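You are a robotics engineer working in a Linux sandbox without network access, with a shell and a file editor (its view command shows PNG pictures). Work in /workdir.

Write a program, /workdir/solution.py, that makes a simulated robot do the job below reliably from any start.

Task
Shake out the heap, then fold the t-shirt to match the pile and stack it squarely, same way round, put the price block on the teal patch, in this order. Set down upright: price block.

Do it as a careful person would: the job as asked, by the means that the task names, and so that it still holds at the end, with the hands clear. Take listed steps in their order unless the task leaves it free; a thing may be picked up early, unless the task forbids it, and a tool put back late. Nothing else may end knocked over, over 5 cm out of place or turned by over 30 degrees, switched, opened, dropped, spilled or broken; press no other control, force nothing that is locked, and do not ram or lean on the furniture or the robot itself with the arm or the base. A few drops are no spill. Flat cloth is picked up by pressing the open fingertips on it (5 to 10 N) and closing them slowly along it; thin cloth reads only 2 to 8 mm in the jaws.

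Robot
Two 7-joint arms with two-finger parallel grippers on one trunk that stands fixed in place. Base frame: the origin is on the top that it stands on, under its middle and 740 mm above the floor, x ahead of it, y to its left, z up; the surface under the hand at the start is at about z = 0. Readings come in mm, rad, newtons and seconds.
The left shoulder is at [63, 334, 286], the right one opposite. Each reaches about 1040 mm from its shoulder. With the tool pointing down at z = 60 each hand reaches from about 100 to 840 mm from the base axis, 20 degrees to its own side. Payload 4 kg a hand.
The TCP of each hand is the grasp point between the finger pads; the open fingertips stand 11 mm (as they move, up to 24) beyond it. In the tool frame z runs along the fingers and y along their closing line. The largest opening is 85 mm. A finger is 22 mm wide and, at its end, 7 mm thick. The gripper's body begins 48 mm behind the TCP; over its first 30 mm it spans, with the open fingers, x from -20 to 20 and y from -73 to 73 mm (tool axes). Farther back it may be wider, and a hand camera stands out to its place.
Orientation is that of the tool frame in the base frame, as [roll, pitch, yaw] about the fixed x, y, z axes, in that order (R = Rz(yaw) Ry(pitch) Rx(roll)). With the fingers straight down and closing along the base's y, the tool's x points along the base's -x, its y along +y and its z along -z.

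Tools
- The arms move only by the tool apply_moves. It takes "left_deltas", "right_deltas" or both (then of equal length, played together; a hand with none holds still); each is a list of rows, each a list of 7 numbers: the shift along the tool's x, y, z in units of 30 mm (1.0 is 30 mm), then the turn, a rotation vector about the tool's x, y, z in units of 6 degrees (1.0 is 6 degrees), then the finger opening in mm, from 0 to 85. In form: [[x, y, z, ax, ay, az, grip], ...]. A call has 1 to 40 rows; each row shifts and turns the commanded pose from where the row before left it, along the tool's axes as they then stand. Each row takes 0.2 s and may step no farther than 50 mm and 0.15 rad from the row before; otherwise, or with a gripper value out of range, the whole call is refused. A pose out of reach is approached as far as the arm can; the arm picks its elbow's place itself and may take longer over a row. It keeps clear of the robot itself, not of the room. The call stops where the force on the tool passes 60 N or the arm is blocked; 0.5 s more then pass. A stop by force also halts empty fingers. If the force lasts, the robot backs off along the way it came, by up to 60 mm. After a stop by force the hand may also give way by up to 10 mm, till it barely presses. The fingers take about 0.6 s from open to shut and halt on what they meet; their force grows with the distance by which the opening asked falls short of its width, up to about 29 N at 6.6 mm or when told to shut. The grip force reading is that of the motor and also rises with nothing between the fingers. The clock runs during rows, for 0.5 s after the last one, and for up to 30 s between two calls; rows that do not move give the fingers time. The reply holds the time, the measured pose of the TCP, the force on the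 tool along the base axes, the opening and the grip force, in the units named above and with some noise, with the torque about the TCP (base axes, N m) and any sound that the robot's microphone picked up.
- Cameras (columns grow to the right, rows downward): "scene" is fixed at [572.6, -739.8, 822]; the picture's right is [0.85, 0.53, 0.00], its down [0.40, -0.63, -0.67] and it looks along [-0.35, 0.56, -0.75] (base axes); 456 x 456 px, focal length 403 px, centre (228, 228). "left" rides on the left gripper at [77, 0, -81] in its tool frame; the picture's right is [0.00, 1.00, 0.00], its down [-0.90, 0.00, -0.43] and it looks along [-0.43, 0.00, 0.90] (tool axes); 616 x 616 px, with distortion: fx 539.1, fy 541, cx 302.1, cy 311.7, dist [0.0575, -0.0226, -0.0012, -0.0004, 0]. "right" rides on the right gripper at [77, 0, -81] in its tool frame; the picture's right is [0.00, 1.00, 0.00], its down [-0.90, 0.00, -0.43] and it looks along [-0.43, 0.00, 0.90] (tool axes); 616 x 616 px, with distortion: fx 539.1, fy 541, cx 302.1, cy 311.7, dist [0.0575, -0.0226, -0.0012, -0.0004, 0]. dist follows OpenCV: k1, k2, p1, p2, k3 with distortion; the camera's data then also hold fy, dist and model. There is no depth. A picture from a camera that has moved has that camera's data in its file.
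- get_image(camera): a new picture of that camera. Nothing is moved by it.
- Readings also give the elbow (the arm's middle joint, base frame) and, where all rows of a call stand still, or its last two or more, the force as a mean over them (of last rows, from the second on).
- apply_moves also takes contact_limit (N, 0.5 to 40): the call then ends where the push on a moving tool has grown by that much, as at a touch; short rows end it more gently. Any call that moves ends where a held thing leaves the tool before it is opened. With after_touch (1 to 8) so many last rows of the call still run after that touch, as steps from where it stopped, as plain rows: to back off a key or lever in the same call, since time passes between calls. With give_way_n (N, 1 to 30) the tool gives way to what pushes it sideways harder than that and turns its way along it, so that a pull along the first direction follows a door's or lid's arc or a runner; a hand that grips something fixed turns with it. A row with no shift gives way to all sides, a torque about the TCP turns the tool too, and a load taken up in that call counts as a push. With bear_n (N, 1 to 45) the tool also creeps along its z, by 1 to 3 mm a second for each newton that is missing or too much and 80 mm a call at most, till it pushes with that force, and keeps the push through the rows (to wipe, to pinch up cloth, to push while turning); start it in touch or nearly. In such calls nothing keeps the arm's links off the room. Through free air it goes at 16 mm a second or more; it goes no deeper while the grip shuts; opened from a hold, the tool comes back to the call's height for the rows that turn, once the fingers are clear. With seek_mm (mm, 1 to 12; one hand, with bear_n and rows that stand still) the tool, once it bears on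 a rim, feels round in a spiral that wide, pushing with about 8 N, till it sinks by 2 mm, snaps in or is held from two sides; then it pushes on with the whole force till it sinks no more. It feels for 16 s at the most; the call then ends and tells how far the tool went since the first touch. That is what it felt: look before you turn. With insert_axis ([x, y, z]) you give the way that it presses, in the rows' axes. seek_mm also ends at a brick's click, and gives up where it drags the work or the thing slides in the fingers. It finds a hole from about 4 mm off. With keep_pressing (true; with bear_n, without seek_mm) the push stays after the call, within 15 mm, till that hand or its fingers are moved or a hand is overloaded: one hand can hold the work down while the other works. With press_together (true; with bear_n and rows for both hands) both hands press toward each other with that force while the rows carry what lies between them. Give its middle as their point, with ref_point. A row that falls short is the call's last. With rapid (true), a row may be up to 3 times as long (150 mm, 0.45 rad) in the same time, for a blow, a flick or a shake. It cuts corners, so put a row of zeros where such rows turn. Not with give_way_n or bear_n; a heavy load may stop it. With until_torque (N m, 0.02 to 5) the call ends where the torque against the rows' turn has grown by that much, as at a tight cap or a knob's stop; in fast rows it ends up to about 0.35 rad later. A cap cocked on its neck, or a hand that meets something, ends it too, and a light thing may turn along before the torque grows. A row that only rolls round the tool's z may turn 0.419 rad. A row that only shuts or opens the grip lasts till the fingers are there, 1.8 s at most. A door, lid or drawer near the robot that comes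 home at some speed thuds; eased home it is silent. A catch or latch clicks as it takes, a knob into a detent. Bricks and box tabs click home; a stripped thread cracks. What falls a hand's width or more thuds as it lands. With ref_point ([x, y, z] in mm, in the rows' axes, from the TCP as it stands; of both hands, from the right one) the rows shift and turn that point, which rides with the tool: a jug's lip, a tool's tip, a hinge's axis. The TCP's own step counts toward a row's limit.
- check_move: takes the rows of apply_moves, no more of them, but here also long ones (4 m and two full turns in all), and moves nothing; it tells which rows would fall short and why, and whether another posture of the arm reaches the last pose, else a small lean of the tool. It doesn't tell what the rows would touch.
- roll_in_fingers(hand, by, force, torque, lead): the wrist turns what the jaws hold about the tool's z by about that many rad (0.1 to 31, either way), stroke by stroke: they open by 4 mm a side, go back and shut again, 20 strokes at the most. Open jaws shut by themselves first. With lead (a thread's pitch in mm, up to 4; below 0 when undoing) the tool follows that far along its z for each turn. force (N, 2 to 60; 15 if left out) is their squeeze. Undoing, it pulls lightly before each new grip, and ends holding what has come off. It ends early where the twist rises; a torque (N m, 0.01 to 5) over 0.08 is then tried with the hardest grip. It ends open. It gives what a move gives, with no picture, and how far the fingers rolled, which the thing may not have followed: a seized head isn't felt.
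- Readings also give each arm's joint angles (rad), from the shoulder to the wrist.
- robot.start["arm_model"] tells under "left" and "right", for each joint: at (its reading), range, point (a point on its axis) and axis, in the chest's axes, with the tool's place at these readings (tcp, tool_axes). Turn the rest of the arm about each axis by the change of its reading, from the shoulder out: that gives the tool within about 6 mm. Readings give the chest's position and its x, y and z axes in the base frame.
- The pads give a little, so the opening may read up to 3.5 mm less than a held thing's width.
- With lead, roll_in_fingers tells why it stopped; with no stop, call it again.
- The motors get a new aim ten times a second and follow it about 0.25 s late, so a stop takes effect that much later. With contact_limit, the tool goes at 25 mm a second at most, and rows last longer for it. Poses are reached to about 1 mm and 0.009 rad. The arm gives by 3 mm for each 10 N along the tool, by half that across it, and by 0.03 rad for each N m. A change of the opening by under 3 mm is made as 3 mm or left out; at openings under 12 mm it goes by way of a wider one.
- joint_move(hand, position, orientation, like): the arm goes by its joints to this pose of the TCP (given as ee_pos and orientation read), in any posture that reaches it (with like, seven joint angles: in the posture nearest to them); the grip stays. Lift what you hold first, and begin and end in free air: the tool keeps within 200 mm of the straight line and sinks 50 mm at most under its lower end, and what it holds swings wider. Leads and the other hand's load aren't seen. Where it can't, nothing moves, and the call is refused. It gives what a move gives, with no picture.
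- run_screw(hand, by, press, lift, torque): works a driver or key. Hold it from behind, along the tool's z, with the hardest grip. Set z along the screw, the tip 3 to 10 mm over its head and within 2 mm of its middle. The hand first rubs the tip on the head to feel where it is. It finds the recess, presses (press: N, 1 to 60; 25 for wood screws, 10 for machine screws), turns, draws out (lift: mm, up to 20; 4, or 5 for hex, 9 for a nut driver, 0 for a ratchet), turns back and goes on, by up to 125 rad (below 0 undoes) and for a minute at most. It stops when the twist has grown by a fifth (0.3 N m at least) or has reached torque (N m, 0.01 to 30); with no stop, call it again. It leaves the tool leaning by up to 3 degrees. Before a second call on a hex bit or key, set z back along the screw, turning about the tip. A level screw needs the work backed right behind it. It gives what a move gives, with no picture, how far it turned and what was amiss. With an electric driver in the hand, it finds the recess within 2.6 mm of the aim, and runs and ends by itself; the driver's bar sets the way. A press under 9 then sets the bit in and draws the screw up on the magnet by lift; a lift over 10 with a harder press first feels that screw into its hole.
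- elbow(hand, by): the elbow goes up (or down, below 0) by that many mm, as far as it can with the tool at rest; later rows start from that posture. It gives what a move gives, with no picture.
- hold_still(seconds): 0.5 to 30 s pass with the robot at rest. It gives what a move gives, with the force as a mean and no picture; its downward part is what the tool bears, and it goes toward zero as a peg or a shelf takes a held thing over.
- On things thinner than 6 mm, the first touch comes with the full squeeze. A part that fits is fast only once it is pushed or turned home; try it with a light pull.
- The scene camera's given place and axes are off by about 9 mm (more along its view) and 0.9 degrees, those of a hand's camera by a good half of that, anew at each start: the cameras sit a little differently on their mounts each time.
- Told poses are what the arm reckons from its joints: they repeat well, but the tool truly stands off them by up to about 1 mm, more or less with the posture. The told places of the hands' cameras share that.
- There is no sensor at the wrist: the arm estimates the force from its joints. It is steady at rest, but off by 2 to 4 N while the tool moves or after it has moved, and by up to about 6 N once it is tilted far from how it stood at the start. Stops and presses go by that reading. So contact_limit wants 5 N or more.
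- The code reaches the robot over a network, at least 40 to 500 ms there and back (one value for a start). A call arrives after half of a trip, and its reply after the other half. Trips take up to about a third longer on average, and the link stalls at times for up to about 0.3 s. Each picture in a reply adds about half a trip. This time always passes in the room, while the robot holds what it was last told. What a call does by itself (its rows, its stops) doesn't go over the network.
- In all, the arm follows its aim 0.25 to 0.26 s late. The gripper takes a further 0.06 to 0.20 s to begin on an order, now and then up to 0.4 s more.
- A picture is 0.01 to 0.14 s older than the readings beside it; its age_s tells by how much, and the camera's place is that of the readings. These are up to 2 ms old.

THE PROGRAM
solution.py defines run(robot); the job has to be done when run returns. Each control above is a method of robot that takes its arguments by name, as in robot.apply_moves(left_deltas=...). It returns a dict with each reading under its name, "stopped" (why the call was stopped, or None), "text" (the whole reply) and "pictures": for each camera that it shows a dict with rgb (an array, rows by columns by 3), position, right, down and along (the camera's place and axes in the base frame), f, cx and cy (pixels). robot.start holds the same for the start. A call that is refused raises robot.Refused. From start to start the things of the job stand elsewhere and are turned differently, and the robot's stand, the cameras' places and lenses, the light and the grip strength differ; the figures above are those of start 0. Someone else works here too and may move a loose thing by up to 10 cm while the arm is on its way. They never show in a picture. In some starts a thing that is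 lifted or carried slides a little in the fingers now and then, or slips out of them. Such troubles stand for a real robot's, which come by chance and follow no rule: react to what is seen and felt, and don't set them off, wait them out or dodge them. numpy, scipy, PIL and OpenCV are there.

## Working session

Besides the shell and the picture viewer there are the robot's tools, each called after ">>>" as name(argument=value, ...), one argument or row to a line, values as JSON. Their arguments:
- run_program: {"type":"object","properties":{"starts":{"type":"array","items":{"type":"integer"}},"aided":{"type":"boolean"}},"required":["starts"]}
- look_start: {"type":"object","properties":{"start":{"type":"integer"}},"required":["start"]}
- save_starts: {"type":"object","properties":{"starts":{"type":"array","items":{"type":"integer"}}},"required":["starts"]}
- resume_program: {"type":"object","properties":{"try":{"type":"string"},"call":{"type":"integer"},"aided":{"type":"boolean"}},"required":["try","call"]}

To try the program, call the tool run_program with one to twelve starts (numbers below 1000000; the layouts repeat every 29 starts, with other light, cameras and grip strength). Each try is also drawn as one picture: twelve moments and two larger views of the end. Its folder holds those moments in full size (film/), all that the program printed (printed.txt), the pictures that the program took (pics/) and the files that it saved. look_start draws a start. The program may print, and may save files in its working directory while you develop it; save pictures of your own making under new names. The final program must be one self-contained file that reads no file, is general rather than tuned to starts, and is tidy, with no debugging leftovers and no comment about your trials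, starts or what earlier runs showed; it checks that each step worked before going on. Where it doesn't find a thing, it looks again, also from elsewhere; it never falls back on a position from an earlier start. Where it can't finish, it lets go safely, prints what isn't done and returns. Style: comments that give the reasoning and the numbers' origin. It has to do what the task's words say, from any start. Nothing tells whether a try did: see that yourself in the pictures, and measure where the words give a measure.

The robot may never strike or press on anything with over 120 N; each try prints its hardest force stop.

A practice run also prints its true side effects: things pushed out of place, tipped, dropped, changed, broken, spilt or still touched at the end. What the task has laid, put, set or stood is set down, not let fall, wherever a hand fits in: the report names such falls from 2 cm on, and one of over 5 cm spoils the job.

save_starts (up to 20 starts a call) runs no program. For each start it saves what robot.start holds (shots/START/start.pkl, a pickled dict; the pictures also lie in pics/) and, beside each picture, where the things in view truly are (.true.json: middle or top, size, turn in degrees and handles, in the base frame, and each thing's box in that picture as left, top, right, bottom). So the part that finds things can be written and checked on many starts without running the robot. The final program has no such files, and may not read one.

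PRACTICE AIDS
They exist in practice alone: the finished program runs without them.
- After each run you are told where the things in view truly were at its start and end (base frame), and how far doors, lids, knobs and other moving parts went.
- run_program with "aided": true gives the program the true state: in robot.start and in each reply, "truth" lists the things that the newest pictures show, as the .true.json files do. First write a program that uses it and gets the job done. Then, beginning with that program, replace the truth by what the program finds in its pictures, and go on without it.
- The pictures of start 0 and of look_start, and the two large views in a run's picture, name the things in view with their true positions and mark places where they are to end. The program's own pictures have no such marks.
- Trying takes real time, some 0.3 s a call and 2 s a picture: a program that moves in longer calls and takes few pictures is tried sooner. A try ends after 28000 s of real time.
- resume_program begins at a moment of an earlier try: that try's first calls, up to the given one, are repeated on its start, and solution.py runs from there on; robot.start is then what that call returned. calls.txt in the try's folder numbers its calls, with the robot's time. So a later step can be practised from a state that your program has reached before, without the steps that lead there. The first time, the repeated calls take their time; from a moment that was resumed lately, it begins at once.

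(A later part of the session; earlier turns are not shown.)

>>> run_program(
  starts=[0,2,3,4,5,7,8,11,1,12,21,24],
  aided=true,
)

```text
start 0: the program ran to its end; ended at 479 s after 140 calls; force stops 0; side effects: none; picture: runs/015_start0/film.png
truly, at the start (base frame, mm): rumpled yellow t-shirt middle [259.0, -551.0, 28.0], its own corners (two of the hem, then the upper outer ends) [[324.0, -559.0, 2.0], [283.0, -477.0, 2.0], [249.0, -455.0, 1.0], [315.0, -626.0, 1.0]], the middle of its top edge [158.0, -545.0, 2.0], 20% lying open; price block middle [568.0, 192.0, 17.0], turned 85.0 degrees; teal patch top [497.0, 63.0, 6.0], turned 91.0 degrees; folded yellow t-shirt middle [344.0, 122.0, 37.0], turned 92.0 degrees; shirt board middle [373.0, 120.0, 3.0], turned 91.0 degrees; folded yellow t-shirt middle [336.0, 119.0, 16.0], turned 91.0 degrees
truly, at the end (base frame, mm): rumpled yellow t-shirt middle [371.0, 117.0, 54.0], its own corners (two of the hem, then the upper outer ends) [[262.0, 2.0, 2.0], [238.0, 232.0, 36.0], [342.0, 145.0, 64.0], [334.0, 11.0, 27.0]], the middle of its top edge [290.0, 123.0, 53.0], 37% lying open; price block middle [568.0, 192.0, 17.0], turned 85.0 degrees; teal patch top [497.0, 63.0, 6.0], turned 91.0 degrees; folded yellow t-shirt middle [344.0, 121.0, 37.0], turned 92.0 degrees; shirt board middle [373.0, 121.0, 3.0], turned 91.0 degrees; napkin middle [250.0, 553.0, 20.0], its own corners [[259.0, 465.0, 1.0], [273.0, 535.0, 6.0], [260.0, 657.0, 1.0], [169.0, 494.0, 1.0]], 24% lying open
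open 86 [308, 431]
sleeves [[146, -132], [91, -102], [85, -89]]
sides at 108 [[75, -100], [93, -101], [86, -90]]

start 2: the program ran to its end; ended at 299 s after 100 calls; force stops 0; side effects: stencilled tee is still touched; picture: runs/015_start2/film.png
truly, at the start (base frame, mm): rumpled yellow t-shirt middle [233.0, -649.0, 28.0], its own corners (two of the hem, then the upper outer ends) [[298.0, -661.0, 2.0], [261.0, -577.0, 2.0], [228.0, -553.0, 1.0], [285.0, -727.0, 1.0]], the middle of its top edge [132.0, -639.0, 2.0], 20% lying open; price block middle [545.0, 137.0, 17.0], turned 86.0 degrees; teal patch top [490.0, -97.0, 6.0], turned 87.0 degrees; folded yellow t-shirt middle [342.0, -28.0, 37.0], turned 88.0 degrees; folded yellow t-shirt middle [335.0, -27.0, 16.0], turned 87.0 degrees; shirt board middle [370.0, -31.0, 3.0], turned 87.0 degrees
truly, at the end (base frame, mm): rumpled yellow t-shirt middle [446.0, -415.0, 8.0], its own corners (two of the hem, then the upper outer ends) [[252.0, -572.0, 6.0], [235.0, -398.0, 7.0], [536.0, -465.0, 9.0], [535.0, -342.0, 21.0]], the middle of its top edge [642.0, -415.0, -14.0], 54% lying open; price block middle [545.0, 137.0, 17.0], turned 86.0 degrees; teal patch top [490.0, -97.0, 6.0], turned 87.0 degrees; napkin middle [251.0, 453.0, 20.0], its own corners [[259.0, 365.0, 1.0], [273.0, 435.0, 6.0], [260.0, 557.0, 1.0], [169.0, 394.0, 1.0]], 24% lying open; pad of kraft card middle [-95.0, -670.0, 9.0], turned 97.0 degrees
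open 76 [318, 435]
sleeves [[112, -147], [92, -91], [78, -85]]
ended 100 Trouble('the right hand holds no cloth')

start 3: the program ran to its end; ended at 421 s after 133 calls; force stops 0; side effects: none; picture: runs/015_start3/film.png
truly, at the start (base frame, mm): rumpled yellow t-shirt middle [262.0, -625.0, 28.0], its own corners (two of the hem, then the upper outer ends) [[322.0, -651.0, 2.0], [306.0, -561.0, 2.0], [279.0, -529.0, 1.0], [294.0, -712.0, 1.0]], the middle of its top edge [166.0, -591.0, 2.0], 21% lying open; price block middle [561.0, 94.0, 17.0], turned 91.0 degrees; teal patch top [496.0, -63.0, 6.0], turned 93.0 degrees; folded yellow t-shirt middle [341.0, -10.0, 37.0], turned 94.0 degrees; folded yellow t-shirt middle [332.0, -13.0, 16.0], turned 93.0 degrees; shirt board middle [370.0, -10.0, 3.0], turned 93.0 degrees
truly, at the end (base frame, mm): rumpled yellow t-shirt middle [367.0, -9.0, 53.0], its own corners (two of the hem, then the upper outer ends) [[316.0, -103.0, 56.0], [295.0, 93.0, 11.0], [316.0, -19.0, 60.0], [319.0, -139.0, 1.0]], the middle of its top edge [249.0, 51.0, 53.0], 38% lying open; price block middle [561.0, 94.0, 17.0], turned 91.0 degrees; teal patch top [497.0, -63.0, 6.0], turned 93.0 degrees; napkin middle [251.0, 453.0, 20.0], its own corners [[259.0, 365.0, 1.0], [273.0, 435.0, 6.0], [260.0, 557.0, 1.0], [169.0, 394.0, 1.0]], 24% lying open; folded yellow t-shirt middle [342.0, -10.0, 37.0], turned 94.0 degrees; shirt board middle [370.0, -10.0, 3.0], turned 93.0 degrees
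open 75 [320, 437]
sleeves [[124, -138], [77, -84], [74, -82]]
sides at 104 [[82, -88], [78, -88], [74, -82]]

start 4: the program ran to its end; ended at 361 s after 124 calls; force stops 0; side effects: none; picture: runs/015_start4/film.png
truly, at the start (base frame, mm): rumpled yellow t-shirt middle [305.0, -647.0, 28.0], its own corners (two of the hem, then the upper outer ends) [[366.0, -672.0, 2.0], [347.0, -582.0, 2.0], [320.0, -552.0, 1.0], [340.0, -734.0, 1.0]], the middle of its top edge [209.0, -616.0, 2.0], 20% lying open; price block middle [568.0, 110.0, 17.0], turned 90.0 degrees; teal patch top [489.0, -40.0, 6.0], turned 84.0 degrees; folded yellow t-shirt middle [344.0, 36.0, 37.0], turned 85.0 degrees; folded yellow t-shirt middle [338.0, 40.0, 16.0], turned 84.0 degrees; shirt board middle [373.0, 32.0, 3.0], turned 84.0 degrees
truly, at the end (base frame, mm): rumpled yellow t-shirt middle [364.0, 24.0, 58.0], its own corners (two of the hem, then the upper outer ends) [[274.0, -73.0, 8.0], [290.0, 120.0, 72.0], [320.0, 38.0, 54.0], [278.0, -35.0, 49.0]], the middle of its top edge [256.0, 53.0, 49.0], 33% lying open; price block middle [568.0, 110.0, 17.0], turned 90.0 degrees; teal patch top [491.0, -50.0, 6.0], turned 83.0 degrees; napkin middle [251.0, 453.0, 20.0], its own corners [[259.0, 365.0, 1.0], [273.0, 435.0, 6.0], [260.0, 557.0, 1.0], [169.0, 394.0, 1.0]], 24% lying open; folded yellow t-shirt middle [349.0, 30.0, 37.0], turned 83.0 degrees; folded yellow t-shirt middle [342.0, 36.0, 16.0], turned 82.0 degrees; shirt board middle [377.0, 26.0, 3.0], turned 83.0 degrees
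open 67 [316, 440]
sleeves [[114, -134], [100, -80], [90, -71]]
sides at 95 [[73, -79], [88, -80], [90, -71]]

start 5: the program ran to its end; ended at 388 s after 115 calls; force stops 0; side effects: none; picture: runs/015_start5/film.png
truly, at the start (base frame, mm): rumpled yellow t-shirt middle [198.0, -539.0, 28.0], its own corners (two of the hem, then the upper outer ends) [[263.0, -551.0, 2.0], [225.0, -467.0, 2.0], [193.0, -443.0, 1.0], [250.0, -617.0, 1.0]], the middle of its top edge [97.0, -529.0, 2.0], 20% lying open; price block middle [568.0, 213.0, 17.0], turned 80.0 degrees; teal patch top [497.0, 90.0, 6.0], turned 94.0 degrees; folded yellow t-shirt middle [342.0, 140.0, 37.0], turned 95.0 degrees; shirt board middle [370.0, 141.0, 3.0], turned 94.0 degrees; folded yellow t-shirt middle [333.0, 136.0, 16.0], turned 94.0 degrees
truly, at the end (base frame, mm): rumpled yellow t-shirt middle [381.0, -203.0, 5.0], its own corners (two of the hem, then the upper outer ends) [[141.0, -298.0, 3.0], [193.0, -13.0, 2.0], [522.0, -82.0, 4.0], [496.0, -371.0, 2.0]], the middle of its top edge [568.0, -232.0, 2.0], 84% lying open; price block middle [568.0, 213.0, 17.0], turned 80.0 degrees; teal patch top [497.0, 90.0, 6.0], turned 94.0 degrees; folded yellow t-shirt middle [342.0, 140.0, 37.0], turned 95.0 degrees; folded yellow t-shirt middle [333.0, 136.0, 16.0], turned 94.0 degrees; shirt board middle [370.0, 141.0, 3.0], turned 94.0 degrees; napkin middle [251.0, 553.0, 20.0], its own corners [[259.0, 465.0, 1.0], [273.0, 535.0, 6.0], [260.0, 657.0, 1.0], [169.0, 494.0, 1.0]], 24% lying open
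ended 115 Late()

start 7: the program ran to its end; ended at 275 s after 100 calls; force stops 0; side effects: stencilled tee is still touched; picture: runs/015_start7/film.png
truly, at the start (base frame, mm): rumpled yellow t-shirt middle [235.0, -515.0, 28.0], its own corners (two of the hem, then the upper outer ends) [[300.0, -524.0, 2.0], [260.0, -442.0, 2.0], [226.0, -419.0, 1.0], [290.0, -591.0, 1.0]], the middle of its top edge [134.0, -508.0, 2.0], 20% lying open; price block middle [562.0, 215.0, 17.0], turned 88.0 degrees; teal patch top [485.0, 48.0, 6.0], turned 85.0 degrees; folded yellow t-shirt middle [340.0, 123.0, 37.0], turned 85.0 degrees; folded yellow t-shirt middle [333.0, 127.0, 16.0], turned 84.0 degrees; shirt board middle [368.0, 119.0, 3.0], turned 85.0 degrees
truly, at the end (base frame, mm): rumpled yellow t-shirt middle [389.0, -275.0, 7.0], its own corners (two of the hem, then the upper outer ends) [[195.0, -432.0, 4.0], [177.0, -247.0, 6.0], [488.0, -317.0, 17.0], [484.0, -204.0, 22.0]], the middle of its top edge [590.0, -278.0, 2.0], 55% lying open; price block middle [562.0, 215.0, 17.0], turned 88.0 degrees; teal patch top [485.0, 48.0, 6.0], turned 85.0 degrees; folded yellow t-shirt middle [340.0, 123.0, 37.0], turned 85.0 degrees; pad of kraft card middle [-95.0, -570.0, 9.0], turned 97.0 degrees; folded yellow t-shirt middle [333.0, 127.0, 16.0], turned 84.0 degrees; shirt board middle [368.0, 119.0, 3.0], turned 85.0 degrees; napkin middle [251.0, 553.0, 20.0], its own corners [[259.0, 465.0, 1.0], [273.0, 535.0, 6.0], [260.0, 657.0, 1.0], [169.0, 494.0, 1.0]], 24% lying open
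open 76 [318, 440]
sleeves [[111, -147], [91, -94], [77, -88]]
ended 100 Trouble('the right hand holds no cloth')

start 8: the program ran to its end; ended at 379 s after 132 calls; force stops 0; side effects: none; picture: runs/015_start8/film.png
truly, at the start (base frame, mm): rumpled yellow t-shirt middle [254.0, -634.0, 28.0], its own corners (two of the hem, then the upper outer ends) [[311.0, -665.0, 2.0], [302.0, -574.0, 2.0], [279.0, -541.0, 1.0], [279.0, -724.0, 1.0]], the middle of its top edge [161.0, -593.0, 2.0], 21% lying open; price block middle [568.0, 128.0, 17.0], turned 81.0 degrees; teal patch top [503.0, -55.0, 6.0], turned 91.0 degrees; folded yellow t-shirt middle [350.0, 3.0, 37.0], turned 92.0 degrees; folded yellow t-shirt middle [342.0, 1.0, 16.0], turned 91.0 degrees; shirt board middle [379.0, 2.0, 3.0], turned 91.0 degrees
truly, at the end (base frame, mm): rumpled yellow t-shirt middle [380.0, 7.0, 58.0], its own corners (two of the hem, then the upper outer ends) [[269.0, -69.0, 62.0], [343.0, 158.0, 1.0], [302.0, 24.0, 60.0], [343.0, 35.0, 54.0]], the middle of its top edge [275.0, -57.0, 71.0], 33% lying open; price block middle [568.0, 128.0, 17.0], turned 81.0 degrees; teal patch top [503.0, -55.0, 6.0], turned 91.0 degrees; napkin middle [250.0, 453.0, 20.0], its own corners [[259.0, 365.0, 1.0], [273.0, 435.0, 6.0], [260.0, 557.0, 1.0], [169.0, 394.0, 1.0]], 24% lying open; folded yellow t-shirt middle [350.0, 4.0, 37.0], turned 92.0 degrees; folded yellow t-shirt middle [342.0, 2.0, 16.0], turned 91.0 degrees; shirt board middle [379.0, 2.0, 3.0], turned 91.0 degrees
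open 75 [319, 441]
sleeves [[112, -133], [72, -92], [65, -88]]
sides at 101 [[74, -139], [71, -92], [63, -88]]

start 11: the program ran to its end; ended at 269 s after 94 calls; force stops 0; side effects: stencilled tee is still touched; picture: runs/015_start11/film.png
truly, at the start (base frame, mm): rumpled yellow t-shirt middle [281.0, -539.0, 28.0], its own corners (two of the hem, then the upper outer ends) [[343.0, -559.0, 2.0], [318.0, -471.0, 2.0], [289.0, -442.0, 1.0], [321.0, -623.0, 1.0]], the middle of its top edge [182.0, -514.0, 2.0], 21% lying open; price block middle [566.0, 242.0, 17.0], turned 79.0 degrees; teal patch top [493.0, 80.0, 6.0], turned 90.0 degrees; folded yellow t-shirt middle [341.0, 142.0, 37.0], turned 90.0 degrees; folded yellow t-shirt middle [334.0, 141.0, 16.0], turned 89.0 degrees; shirt board middle [370.0, 140.0, 3.0], turned 90.0 degrees
truly, at the end (base frame, mm): rumpled yellow t-shirt middle [426.0, -236.0, 3.0], its own corners (two of the hem, then the upper outer ends) [[207.0, -400.0, 7.0], [196.0, -82.0, 5.0], [532.0, 14.0, 1.0], [541.0, -477.0, 11.0]], the middle of its top edge [623.0, -229.0, 2.0], 99% lying open; price block middle [566.0, 242.0, 17.0], turned 79.0 degrees; teal patch top [494.0, 74.0, 6.0], turned 89.0 degrees; shirt board middle [372.0, 136.0, 3.0], turned 89.0 degrees; folded yellow t-shirt middle [344.0, 139.0, 37.0], turned 89.0 degrees; folded yellow t-shirt middle [337.0, 139.0, 16.0], turned 88.0 degrees; napkin middle [250.0, 553.0, 20.0], its own corners [[259.0, 465.0, 1.0], [273.0, 535.0, 6.0], [260.0, 657.0, 1.0], [169.0, 494.0, 1.0]], 24% lying open
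open 84 [316, 434]
ended 94 Trouble('the right hand holds no cloth')

start 1: the program ran to its end; ended at 272 s after 95 calls; force stops 0; side effects: stencilled tee is still touched; picture: runs/015_start1/film.png
truly, at the start (base frame, mm): rumpled yellow t-shirt middle [114.0, -630.0, 28.0], its own corners (two of the hem, then the upper outer ends) [[171.0, -662.0, 2.0], [163.0, -571.0, 2.0], [140.0, -537.0, 1.0], [137.0, -721.0, 1.0]], the middle of its top edge [21.0, -588.0, 2.0], 20% lying open; price block middle [456.0, 133.0, 17.0], turned 85.0 degrees; teal patch top [390.0, -90.0, 6.0], turned 88.0 degrees; folded yellow t-shirt middle [240.0, -24.0, 37.0], turned 89.0 degrees; shirt board middle [268.0, -27.0, 3.0], turned 88.0 degrees; folded yellow t-shirt middle [233.0, -24.0, 16.0], turned 88.0 degrees
truly, at the end (base frame, mm): rumpled yellow t-shirt middle [348.0, -390.0, 8.0], its own corners (two of the hem, then the upper outer ends) [[168.0, -538.0, 4.0], [164.0, -382.0, 10.0], [438.0, -454.0, 19.0], [459.0, -315.0, 19.0]], the middle of its top edge [541.0, -387.0, -8.0], 50% lying open; price block middle [456.0, 133.0, 17.0], turned 85.0 degrees; teal patch top [390.0, -90.0, 6.0], turned 88.0 degrees; pad of kraft card middle [-195.0, -670.0, 9.0], turned 97.0 degrees; napkin middle [151.0, 453.0, 20.0], its own corners [[159.0, 365.0, 1.0], [173.0, 435.0, 6.0], [160.0, 557.0, 1.0], [69.0, 394.0, 1.0]], 24% lying open
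open 71 [314, 436]
sleeves [[138, -128], [80, -82], [74, -80]]
ended 95 Trouble('the right hand holds no cloth')

start 12: the program ran to its end; ended at 272 s after 98 calls; force stops 0; side effects: stencilled tee is still touched; picture: runs/015_start12/film.png
truly, at the start (base frame, mm): rumpled yellow t-shirt middle [244.0, -718.0, 28.0], its own corners (two of the hem, then the upper outer ends) [[304.0, -744.0, 2.0], [287.0, -654.0, 2.0], [261.0, -623.0, 1.0], [277.0, -806.0, 1.0]], the middle of its top edge [148.0, -685.0, 2.0], 20% lying open; price block middle [568.0, 10.0, 17.0], turned 90.0 degrees; teal patch top [485.0, -139.0, 6.0], turned 83.0 degrees; folded yellow t-shirt middle [343.0, -59.0, 37.0], turned 83.0 degrees; folded yellow t-shirt middle [336.0, -53.0, 16.0], turned 82.0 degrees; shirt board middle [371.0, -64.0, 3.0], turned 83.0 degrees
truly, at the end (base frame, mm): rumpled yellow t-shirt middle [409.0, -452.0, 7.0], its own corners (two of the hem, then the upper outer ends) [[233.0, -598.0, 4.0], [218.0, -299.0, 4.0], [501.0, -506.0, 16.0], [504.0, -395.0, 23.0]], the middle of its top edge [606.0, -455.0, 2.0], 56% lying open; price block middle [568.0, 10.0, 17.0], turned 90.0 degrees; teal patch top [485.0, -140.0, 6.0], turned 83.0 degrees; folded yellow t-shirt middle [336.0, -53.0, 16.0], turned 82.0 degrees; folded yellow t-shirt middle [343.0, -59.0, 37.0], turned 83.0 degrees; shirt board middle [371.0, -64.0, 3.0], turned 83.0 degrees; napkin middle [251.0, 353.0, 20.0], its own corners [[259.0, 265.0, 1.0], [273.0, 335.0, 6.0], [260.0, 457.0, 1.0], [169.0, 294.0, 1.0]], 24% lying open
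open 79 [321, 439]
sleeves [[140, -135], [84, -88], [82, -87]]
ended 98 Trouble('the right hand holds no cloth')

start 21: the program ran to its end; ended at 433 s after 137 calls; force stops 0; side effects: none; picture: runs/015_start21/film.png
truly, at the start (base frame, mm): rumpled yellow t-shirt middle [99.0, -596.0, 28.0], its own corners (two of the hem, then the upper outer ends) [[164.0, -601.0, 2.0], [118.0, -521.0, 2.0], [83.0, -501.0, 1.0], [158.0, -668.0, 1.0]], the middle of its top edge [-3.0, -596.0, 2.0], 21% lying open; price block middle [467.0, 125.0, 17.0], turned 93.0 degrees; teal patch top [396.0, -4.0, 6.0], turned 88.0 degrees; folded yellow t-shirt middle [247.0, 64.0, 37.0], turned 88.0 degrees; shirt board middle [276.0, 61.0, 3.0], turned 88.0 degrees; folded yellow t-shirt middle [241.0, 65.0, 16.0], turned 87.0 degrees
truly, at the end (base frame, mm): rumpled yellow t-shirt middle [289.0, 50.0, 60.0], its own corners (two of the hem, then the upper outer ends) [[237.0, -47.0, 28.0], [213.0, 131.0, 56.0], [243.0, 64.0, 55.0], [227.0, 52.0, 59.0]], the middle of its top edge [174.0, 59.0, 50.0], 29% lying open; price block middle [467.0, 125.0, 17.0], turned 93.0 degrees; teal patch top [396.0, -4.0, 6.0], turned 88.0 degrees; folded yellow t-shirt middle [248.0, 65.0, 37.0], turned 88.0 degrees; folded yellow t-shirt middle [241.0, 66.0, 16.0], turned 87.0 degrees; shirt board middle [276.0, 61.0, 3.0], turned 88.0 degrees
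open 76 [317, 422]
sleeves [[124, -114], [98, -94], [96, -82]]
sides at 105 [[77, -82], [99, -86], [96, -82]]

start 24: the program ran to its end; ended at 308 s after 98 calls; force stops 0; side effects: none; picture: runs/015_start24/film.png
truly, at the start (base frame, mm): rumpled yellow t-shirt middle [247.0, -422.0, 28.0], its own corners (two of the hem, then the upper outer ends) [[312.0, -432.0, 2.0], [273.0, -349.0, 2.0], [239.0, -326.0, 1.0], [301.0, -498.0, 1.0]], the middle of its top edge [146.0, -414.0, 2.0], 20% lying open; price block middle [562.0, 282.0, 17.0], turned 90.0 degrees; teal patch top [491.0, 175.0, 6.0], turned 86.0 degrees; folded yellow t-shirt middle [344.0, 247.0, 37.0], turned 87.0 degrees; folded yellow t-shirt middle [337.0, 249.0, 16.0], turned 86.0 degrees; shirt board middle [372.0, 243.0, 3.0], turned 86.0 degrees
truly, at the end (base frame, mm): rumpled yellow t-shirt middle [405.0, -141.0, 9.0], its own corners (two of the hem, then the upper outer ends) [[230.0, -259.0, 10.0], [198.0, -92.0, 11.0], [492.0, -170.0, 14.0], [483.0, -72.0, 25.0]], the middle of its top edge [608.0, -174.0, 2.0], 48% lying open; price block middle [562.0, 282.0, 17.0], turned 90.0 degrees; teal patch top [491.0, 175.0, 6.0], turned 86.0 degrees; folded yellow t-shirt middle [344.0, 247.0, 37.0], turned 87.0 degrees; folded yellow t-shirt middle [337.0, 249.0, 16.0], turned 86.0 degrees; shirt board middle [372.0, 243.0, 3.0], turned 86.0 degrees; pad of kraft card middle [-95.0, -470.0, 9.0], turned 97.0 degrees
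open 75 [316, 439]
sleeves [[110, -128], [84, -85], [63, -78]]
ended 98 Trouble('the right hand holds no cloth')
```

```bash
cd /workdir; ls; ls dev; wc -l dev/*.py; cat dev/p0_head.py dev/p1_motion.py
```

```text
dev
pics
runs
shots
solution.py
start0
tmp
build.sh
e1.py
e10.py
e2.py
e3.py
e4.py
e5.py
e6.py
e7.py
e8.py
e9.py
fake.py
ids.py
kin.py
lib0.py
lib1.py
mont.py
off.py
old
p0_head.py
p1_motion.py
p2_vision.py
p2b_things.py
p3_job.py
p4_fold.py
p5_run.py
sheet.py
t3.py
tail_dev.py
tail_log.py
vis0.py
zoom.py
    16 dev/e1.py
    32 dev/e10.py
    19 dev/e2.py
    36 dev/e3.py
    39 dev/e4.py
     9 dev/e5.py
     9 dev/e6.py
    22 dev/e7.py
    30 dev/e8.py
    32 dev/e9.py
    65 dev/fake.py
     2 dev/ids.py
    26 dev/kin.py
    84 dev/lib0.py
   134 dev/lib1.py
    11 dev/mont.py
    18 dev/off.py
    13 dev/p0_head.py
   294 dev/p1_motion.py
   187 dev/p2_vision.py
   116 dev/p2b_things.py
   357 dev/p3_job.py
   129 dev/p4_fold.py
    52 dev/p5_run.py
    12 dev/sheet.py
    36 dev/t3.py
    38 dev/tail_dev.py
    37 dev/tail_log.py
    23 dev/vis0.py
    14 dev/zoom.py
  1892 total
"""Shake out a t-shirt, fold it like those on the pile, stack it, and set the price block."""
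import functools
import itertools

import cv2
import numpy as np
from scipy import ndimage, optimize
from scipy.spatial.transform import Rotation

# The t-shirt as it lies flat (mm). Lengths are mm and angles degrees throughout.
BODY_WIDTH, BODY_LENGTH = 320.0, 415.0


# ---------------------------------------------------------------------------
# Moving the hands
#
# A pose is [x, y, z, yaw, lean_x, lean_y]. At yaw 0 the fingers close along y
# and the hand's camera is on the robot's side. The lean is the horizontal
# direction toward which the fingers point, times their angle from straight down.
# ---------------------------------------------------------------------------

HANDS = ("left", "right")
OTHER = {"left": "right", "right": "left"}
SHOULDER = {"left": np.array([60.0, 330, 286]), "right": np.array([60.0, -330, 286])}
UPPER_ARM, FOREARM, WRIST_TO_TCP = 421.0, 314.0, 310.0  # from robot.start["arm_model"]
TIP = 24.0  # nearly shut fingertips stand this far beyond the TCP
CAMERA_PLACE = np.array([77.0, 0, -81])
CAMERA_LOOK = np.array([-0.267, 0, 0.964])  # 10 degrees above the picture's middle, clear of the fingers
LEANS = np.array([(a, b) for a in range(-81, 82, 3) for b in range(-81, 82, 3) if np.hypot(a, b) <= 81], float)
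# Balls that enclose wrist, gripper, cameras and lastly the fingers: x, y, z in the tool frame, and radius.
HAND_BALLS = np.array([(0, 0, -300, 48), (0, 0, -245, 48), (0, 0, -190, 48), (0, 0, -140, 46), (0, 0, -95, 43),
                       (0, 40, -55, 26), (0, -40, -55, 26), (78, 0, -88, 29), (55, 0, -165, 46),
                       (0, 16, -5, 20), (0, -16, -5, 20)], float)
# The post and the arms' feet: x, y, radius and height.
PILLARS = np.array([(0, 0, 35, 2000), (60, 330, 50, 360), (60, -330, 50, 360)], float)


class Trouble(Exception):
    """A step did not go as planned; things have to be looked at afresh."""


def unit(v):
    v = np.asarray(v, float)
    return v / max(np.linalg.norm(v), 1e-9)


def heading(degrees):
    return np.array([np.cos(np.radians(degrees)), np.sin(np.radians(degrees))])


def bearing(v):
    return float(np.degrees(np.arctan2(v[1], v[0])))


def left_of(v):
    return np.array([-v[1], v[0]])


def shifted(pose, x=0.0, y=0.0, z=0.0):
    return np.array(pose, float) + [x, y, z, 0, 0, 0]


def tool_axes(yaw, leans):
    """The tool's axes as columns, for one lean or for many."""
    leans, (c, s) = np.radians(leans), heading(yaw)
    tilt = Rotation.from_rotvec(np.stack([leans[..., 1], -leans[..., 0], 0 * leans[..., 0]], -1))
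    return tilt.as_matrix() @ np.array([[-c, -s, 0], [-s, c, 0], [0, 0, -1]])


def pointing(leans):
    """The fingers' direction, for one lean or for many."""
    leans = np.radians(leans)
    angle = np.linalg.norm(leans, axis=-1, keepdims=True)
    return np.concatenate([leans * np.sinc(angle / np.pi), -np.cos(angle)], -1)


def arm_angles(wrist):
    """How steeply upper arm and forearm rise (rad) with the elbow up, for a wrist seen from the shoulder."""
    span = np.linalg.norm(wrist, axis=-1)
    rise = np.arcsin(wrist[..., 2] / span)

    def corner(near, far):
        return np.arccos(np.clip((span ** 2 + near ** 2 - far ** 2) / (2 * span * near), -1, 1))

    return rise + corner(UPPER_ARM, FOREARM), rise - corner(FOREARM, UPPER_ARM)


def arm_balls(hand, pose):
    """Balls (x, y, z, radius) that enclose the whole arm."""
    shoulder, wrist = SHOULDER[hand], pose[:3] - WRIST_TO_TCP * pointing(pose[4:])
    upper, _ = arm_angles(wrist - shoulder)
    elbow = shoulder + UPPER_ARM * np.r_[unit((wrist - shoulder)[:2]) * np.cos(upper), np.sin(upper)]
    links = np.vstack([np.linspace(shoulder, elbow, 8), np.linspace(elbow, wrist, 6)])
    return np.vstack([np.c_[links, np.full(len(links), 56.0)],
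                      np.c_[pose[:3] + HAND_BALLS[:, :3] @ tool_axes(pose[3], pose[4:]).T, HAND_BALLS[:, 3]]])


def room_between(a, b):
    return (np.linalg.norm(a[:, None, :3] - b[:, :3], axis=-1) - a[:, None, 3] - b[:, 3]).min()


def gap(poses):
    return room_between(*(arm_balls(hand, poses[hand]) for hand in HANDS))


def best_together(choices, room=25.0):
    """Of each hand's (cost, pose) choices, the cheapest that leave room between the arms."""
    choices = {hand: sorted(found, key=lambda choice: choice[0])[:150] for hand, found in choices.items()}
    if len(choices) == 1:
        return {hand: found[0][1] for hand, found in choices.items()}
    left, right = choices["left"], choices["right"]
    balls = functools.cache(lambda hand, i: arm_balls(hand, choices[hand][i][1]))
    costs = np.add.outer([cost for cost, _ in left], [cost for cost, _ in right])
    for i, j in zip(*np.unravel_index(np.argsort(costs, axis=None), costs.shape)):
        if room_between(balls("left", i), balls("right", j)) > room:
            return {"left": left[i][1], "right": right[j][1]}
    raise Trouble("the hands cannot come that close together")


class Arms:
    """Finds poses that the arms can take, turns way points into rows and plays them."""

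    def __init__(self, robot):
        self.robot = robot
        self.forward = np.array([1.0, 0])  # across the table, away from the wall behind it
        self.pose, self.grip, self.reading = {}, {}, robot.start
        for hand in HANDS:
            width = robot.start[hand + "_gripper_width"]
            self.grip[hand] = float(min(round(width), 85)) if width > 25 else 0.0
        self._take(robot.start)
        self.rows, self.end = [], dict(self.pose)

    def _take(self, reply):
        self.reading = reply
        for hand in HANDS:
            axes = Rotation.from_euler("xyz", reply[hand + "_orientation"]).as_matrix()
            lean = unit(axes[:2, 2]) * np.degrees(np.arccos(np.clip(-axes[2, 2], -1, 1)))
            yaw = -bearing((tool_axes(0, lean).T @ axes)[:2, 0])
            # The last joint stops where the camera faces the shoulder, so yaws run from -50 to 310.
            self.pose[hand] = np.array([*reply[hand + "_ee_pos"], (yaw + 50) % 360 - 50, *lean])

    def width(self, hand):
        return self.reading[hand + "_gripper_width"]

    # ----- poses

    def strain(self, hand, places, yaw, leans):
        """By how much (roughly mm) each pose lies outside the arm's easy range, elbow up."""
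        axes = tool_axes(yaw, leans)
        fingers = axes[..., 2]
        wrist = places - WRIST_TO_TCP * fingers - SHOULDER[hand]
        span, out = np.linalg.norm(wrist, axis=-1), np.linalg.norm(wrist[..., :2], axis=-1) + 1e-6
        upper, fore = arm_angles(wrist)
        along = (wrist * fingers)[..., :2].sum(-1) / out * np.cos(fore) + fingers[..., 2] * np.sin(fore)
        bend = np.degrees(np.arccos(np.clip(along, -1, 1)))
        roll = yaw - 180 - np.degrees(np.arctan2(wrist[..., 1], wrist[..., 0]))
        # The elbow's range allows a span of 243 to 735 mm; the wrist bends by 117 degrees and rolls by
        # 175. With the upper arm upright two shoulder joints line up, and the elbow drifts sideways.
        over = [span - 712, 258 - span, 4 * (bend - 110), 2 * (np.abs(roll) - 150), 2 * (np.degrees(upper) - 78)]
        # Walls may stand right behind the arms' feet and to the left of them.
        balls = places[..., None, :] + HAND_BALLS[:, :3] @ np.swapaxes(axes, -1, -2)
        radii = HAND_BALLS[:, 3]
        for outward, room in ((-self.forward, 35), (left_of(self.forward), 95)):
            over.append((balls[..., :2] @ outward + radii).max(-1) - (PILLARS[:, :2] @ outward).max() - room)
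        for x, y, radius, height in PILLARS:
            beside = np.hypot(balls[..., 0] - x, balls[..., 1] - y) - radius
            over.append(22 + (radii - np.maximum(beside, balls[..., 2] - height)).max(-1))
        over.append(4 + (radii - balls[..., 2])[..., :-2].max(-1))
        return np.maximum(over, 0).sum(0)

    def within_reach(self, hand, pose):
        """The pose with its lean changed as little as the arm needs."""
        pose = np.array(pose, float)
        if self.strain(hand, pose[:3], pose[3], pose[4:]) > 3:
            cost = 3 * self.strain(hand, pose[:3], pose[3], LEANS) + np.linalg.norm(LEANS - pose[4:], axis=1)
            pose[4:] = LEANS[np.argmin(cost)]
        return pose

    def view_pose(self, hand, target, distance, yaw, other):
        """A pose from which the hand's camera looks at the target as steeply as the arm allows,
        clear of the other hand's pose; from less far, if need be."""
        axes = tool_axes(yaw, LEANS)
        look, found = axes @ CAMERA_LOOK, []
        slant = np.degrees(np.arccos(np.clip(-look[:, 2], -1, 1)))
        for nearer in (0, 30, 60, 100):
            places = target - (distance - nearer) * look - axes @ CAMERA_PLACE
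            easy = (self.strain(hand, places, yaw, LEANS) < 3) & (places[:, 2] > 140) & (slant < 55)
            found += [(slant[i] + nearer / 6, np.array([*places[i], yaw, *LEANS[i]])) for i in np.flatnonzero(easy)]
        other = arm_balls(OTHER[hand], other)
        for _, pose in sorted(found, key=lambda choice: choice[0]):
            if room_between(arm_balls(hand, pose), other) > 60:
                return pose
        raise Trouble(f"the {hand} camera cannot get there")

    def tip_poses(self, hand, point, yaw, leans, count):
        """The few cheapest (cost, pose) that put the fingertips at the point."""
        places = point - TIP * pointing(leans)
        sizes = np.linalg.norm(leans, axis=1)
        places[:, 2] += 11 * np.sin(np.radians(sizes))  # a leaning finger, 22 mm wide, touches with a corner
        cost = (5 * self.strain(hand, places, yaw, leans) + sizes
                + 0.4 * np.linalg.norm(leans - self.end[hand][4:], axis=1))
        return [(cost[i], np.array([*places[i], yaw, *leans[i]])) for i in np.argsort(cost)[:count]]

    def pinch_poses(self, hand, point, closing, strictness):
        """Choices for closing along a line. The tool may lean only about that line, or one fingertip
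        would stay in the air; where that won't do, the line is turned."""
        found = []
        for yaw in range(60, 261, 8):
            off_line = abs((yaw - bearing(closing)) % 180 - 90)
            found += [(cost + strictness * off_line + 0.15 * abs(yaw - 135), pose) for cost, pose in
                      self.tip_poses(hand, point, yaw, np.arange(-48.0, 49, 4)[:, None] * heading(yaw), 10)]
        return found

    # ----- moves

    def to(self, goals, grip=None, step=48.0, turn=8.0, exact=False):
        """Queue a straight move; a row takes 0.2 s and may go 50 mm and 8.6 degrees.
        Unless exact, the tools lean on the way as the arms need."""
        grip = {} if grip is None else {hand: grip for hand in goals}

        def eased(poses):
            return poses if exact else {hand: self.within_reach(hand, pose) for hand, pose in poses.items()}

        def between(a, b):
            count = max([1] + [int(np.ceil(max(np.linalg.norm(b[h][:3] - a[h][:3]) / step,
                                               np.linalg.norm(b[h][3:] - a[h][3:]) / turn))) for h in b])
            return [{h: a[h] + (b[h] - a[h]) * i / count for h in b} for i in range(1, count + 1)]

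        rows, last = [], dict(self.end)
        for station in between(last, eased(goals)) if goals else ():
            for poses in between(last, eased(station)):
                if gap({**last, **poses}) < min(5, gap(last) - 1):
                    raise Trouble("the arms would meet")
                last = {**last, **poses}
                rows.append((last, grip, set(goals)))
        self.rows, self.end = self.rows + rows, last
        return self

    def fingers(self, hands, *openings):
        """Queue one row for each opening, with the hands at rest."""
        for opening in openings:
            self.rows.append((self.end, {hand: opening for hand in hands}, set(hands)))
        return self

    def forget(self):
        self.rows, self.end = [], dict(self.pose)

    def play(self, guarded=False, **options):
        """Run what is queued. Unless guarded, a stop or a pose not reached is trouble."""
        rows, calls = self.rows, int(np.ceil(len(self.rows) / 40))
        try:
            for k in range(calls):
                part = rows[k * len(rows) // calls:(k + 1) * len(rows) // calls]
                hands = set().union(*(row[2] for row in part))
                stopped = self._call(part, hands, options)["stopped"]
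                if stopped and (not guarded or "left the tool" in stopped):
                    raise Trouble(stopped)
                if stopped:
                    break
                for hand in hands:
                    if not guarded and np.linalg.norm(self.pose[hand][:3] - part[-1][0][hand][:3]) > 20:
                        raise Trouble(f"the {hand} hand fell short")
        finally:
            self.forget()

    def _call(self, part, hands, options):
        deltas, most = {}, 3 if options.get("rapid") else 1
        for hand in hands:
            pose, deltas[hand] = self.pose[hand], []
            place, axes = pose[:3], tool_axes(pose[3], pose[4:])
            for poses, grip, _ in part:
                pose, self.grip[hand] = poses[hand], float(grip.get(hand, self.grip[hand]))
                # Capped at a row's limits, in case the hand stands a little off the plan.
                shift = axes.T @ (pose[:3] - place)
                shift *= min(1, 49.5 * most / max(np.linalg.norm(shift), 1e-9))
                turn = Rotation.from_matrix(axes.T @ tool_axes(pose[3], pose[4:])).as_rotvec()
                turn *= min(1, 0.148 * most / max(np.linalg.norm(turn), 1e-9))
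                place, axes = place + axes @ shift, axes @ Rotation.from_rotvec(turn).as_matrix()
                deltas[hand].append([*(shift / 30).tolist(), *(np.degrees(turn) / 6).tolist(), self.grip[hand]])
        self._take(self.robot.apply_moves(**{hand + "_deltas": d for hand, d in deltas.items()}, **options))
        return self.reading

    def swing(self, hand, pose):
        """Go by the joints, into the plain elbow-up posture that the rows are planned for."""
        pose, side = self.within_reach(hand, pose), 1 if hand == "right" else -1
        azimuth = bearing(pose[:3] - WRIST_TO_TCP * pointing(pose[4:]) - SHOULDER[hand])
        like = np.radians([side * azimuth, 25, 0, 75, 0, 75, side * (pose[3] - azimuth - 180)])
        angles = Rotation.from_matrix(tool_axes(pose[3], pose[4:])).as_euler("xyz")
        try:
            self._take(self.robot.joint_move(hand=hand, position=pose[:3].tolist(),
                                             orientation=angles.tolist(), like=like.tolist()))
        except self.robot.Refused as refusal:
            raise Trouble(f"the {hand} arm cannot swing: {refusal}") from None
        finally:
            self.forget()

    def raise_elbows(self):
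        """Over many moves an elbow sinks sideways, toward a wall or the other arm."""
        for hand in HANDS:
            wrist = self.pose[hand][:3] - WRIST_TO_TCP * pointing(self.pose[hand][4:]) - SHOULDER[hand]
            elbow = np.array(self.reading[hand + "_elbow"]) - SHOULDER[hand]
            sunk = UPPER_ARM * np.sin(arm_angles(wrist)[0]) - elbow[2]
            if abs(elbow[:2] @ left_of(unit(wrist[:2]))) > 45 and sunk > 10:
                self._take(self.robot.elbow(hand=hand, by=float(sunk)))
        self.forget()
```

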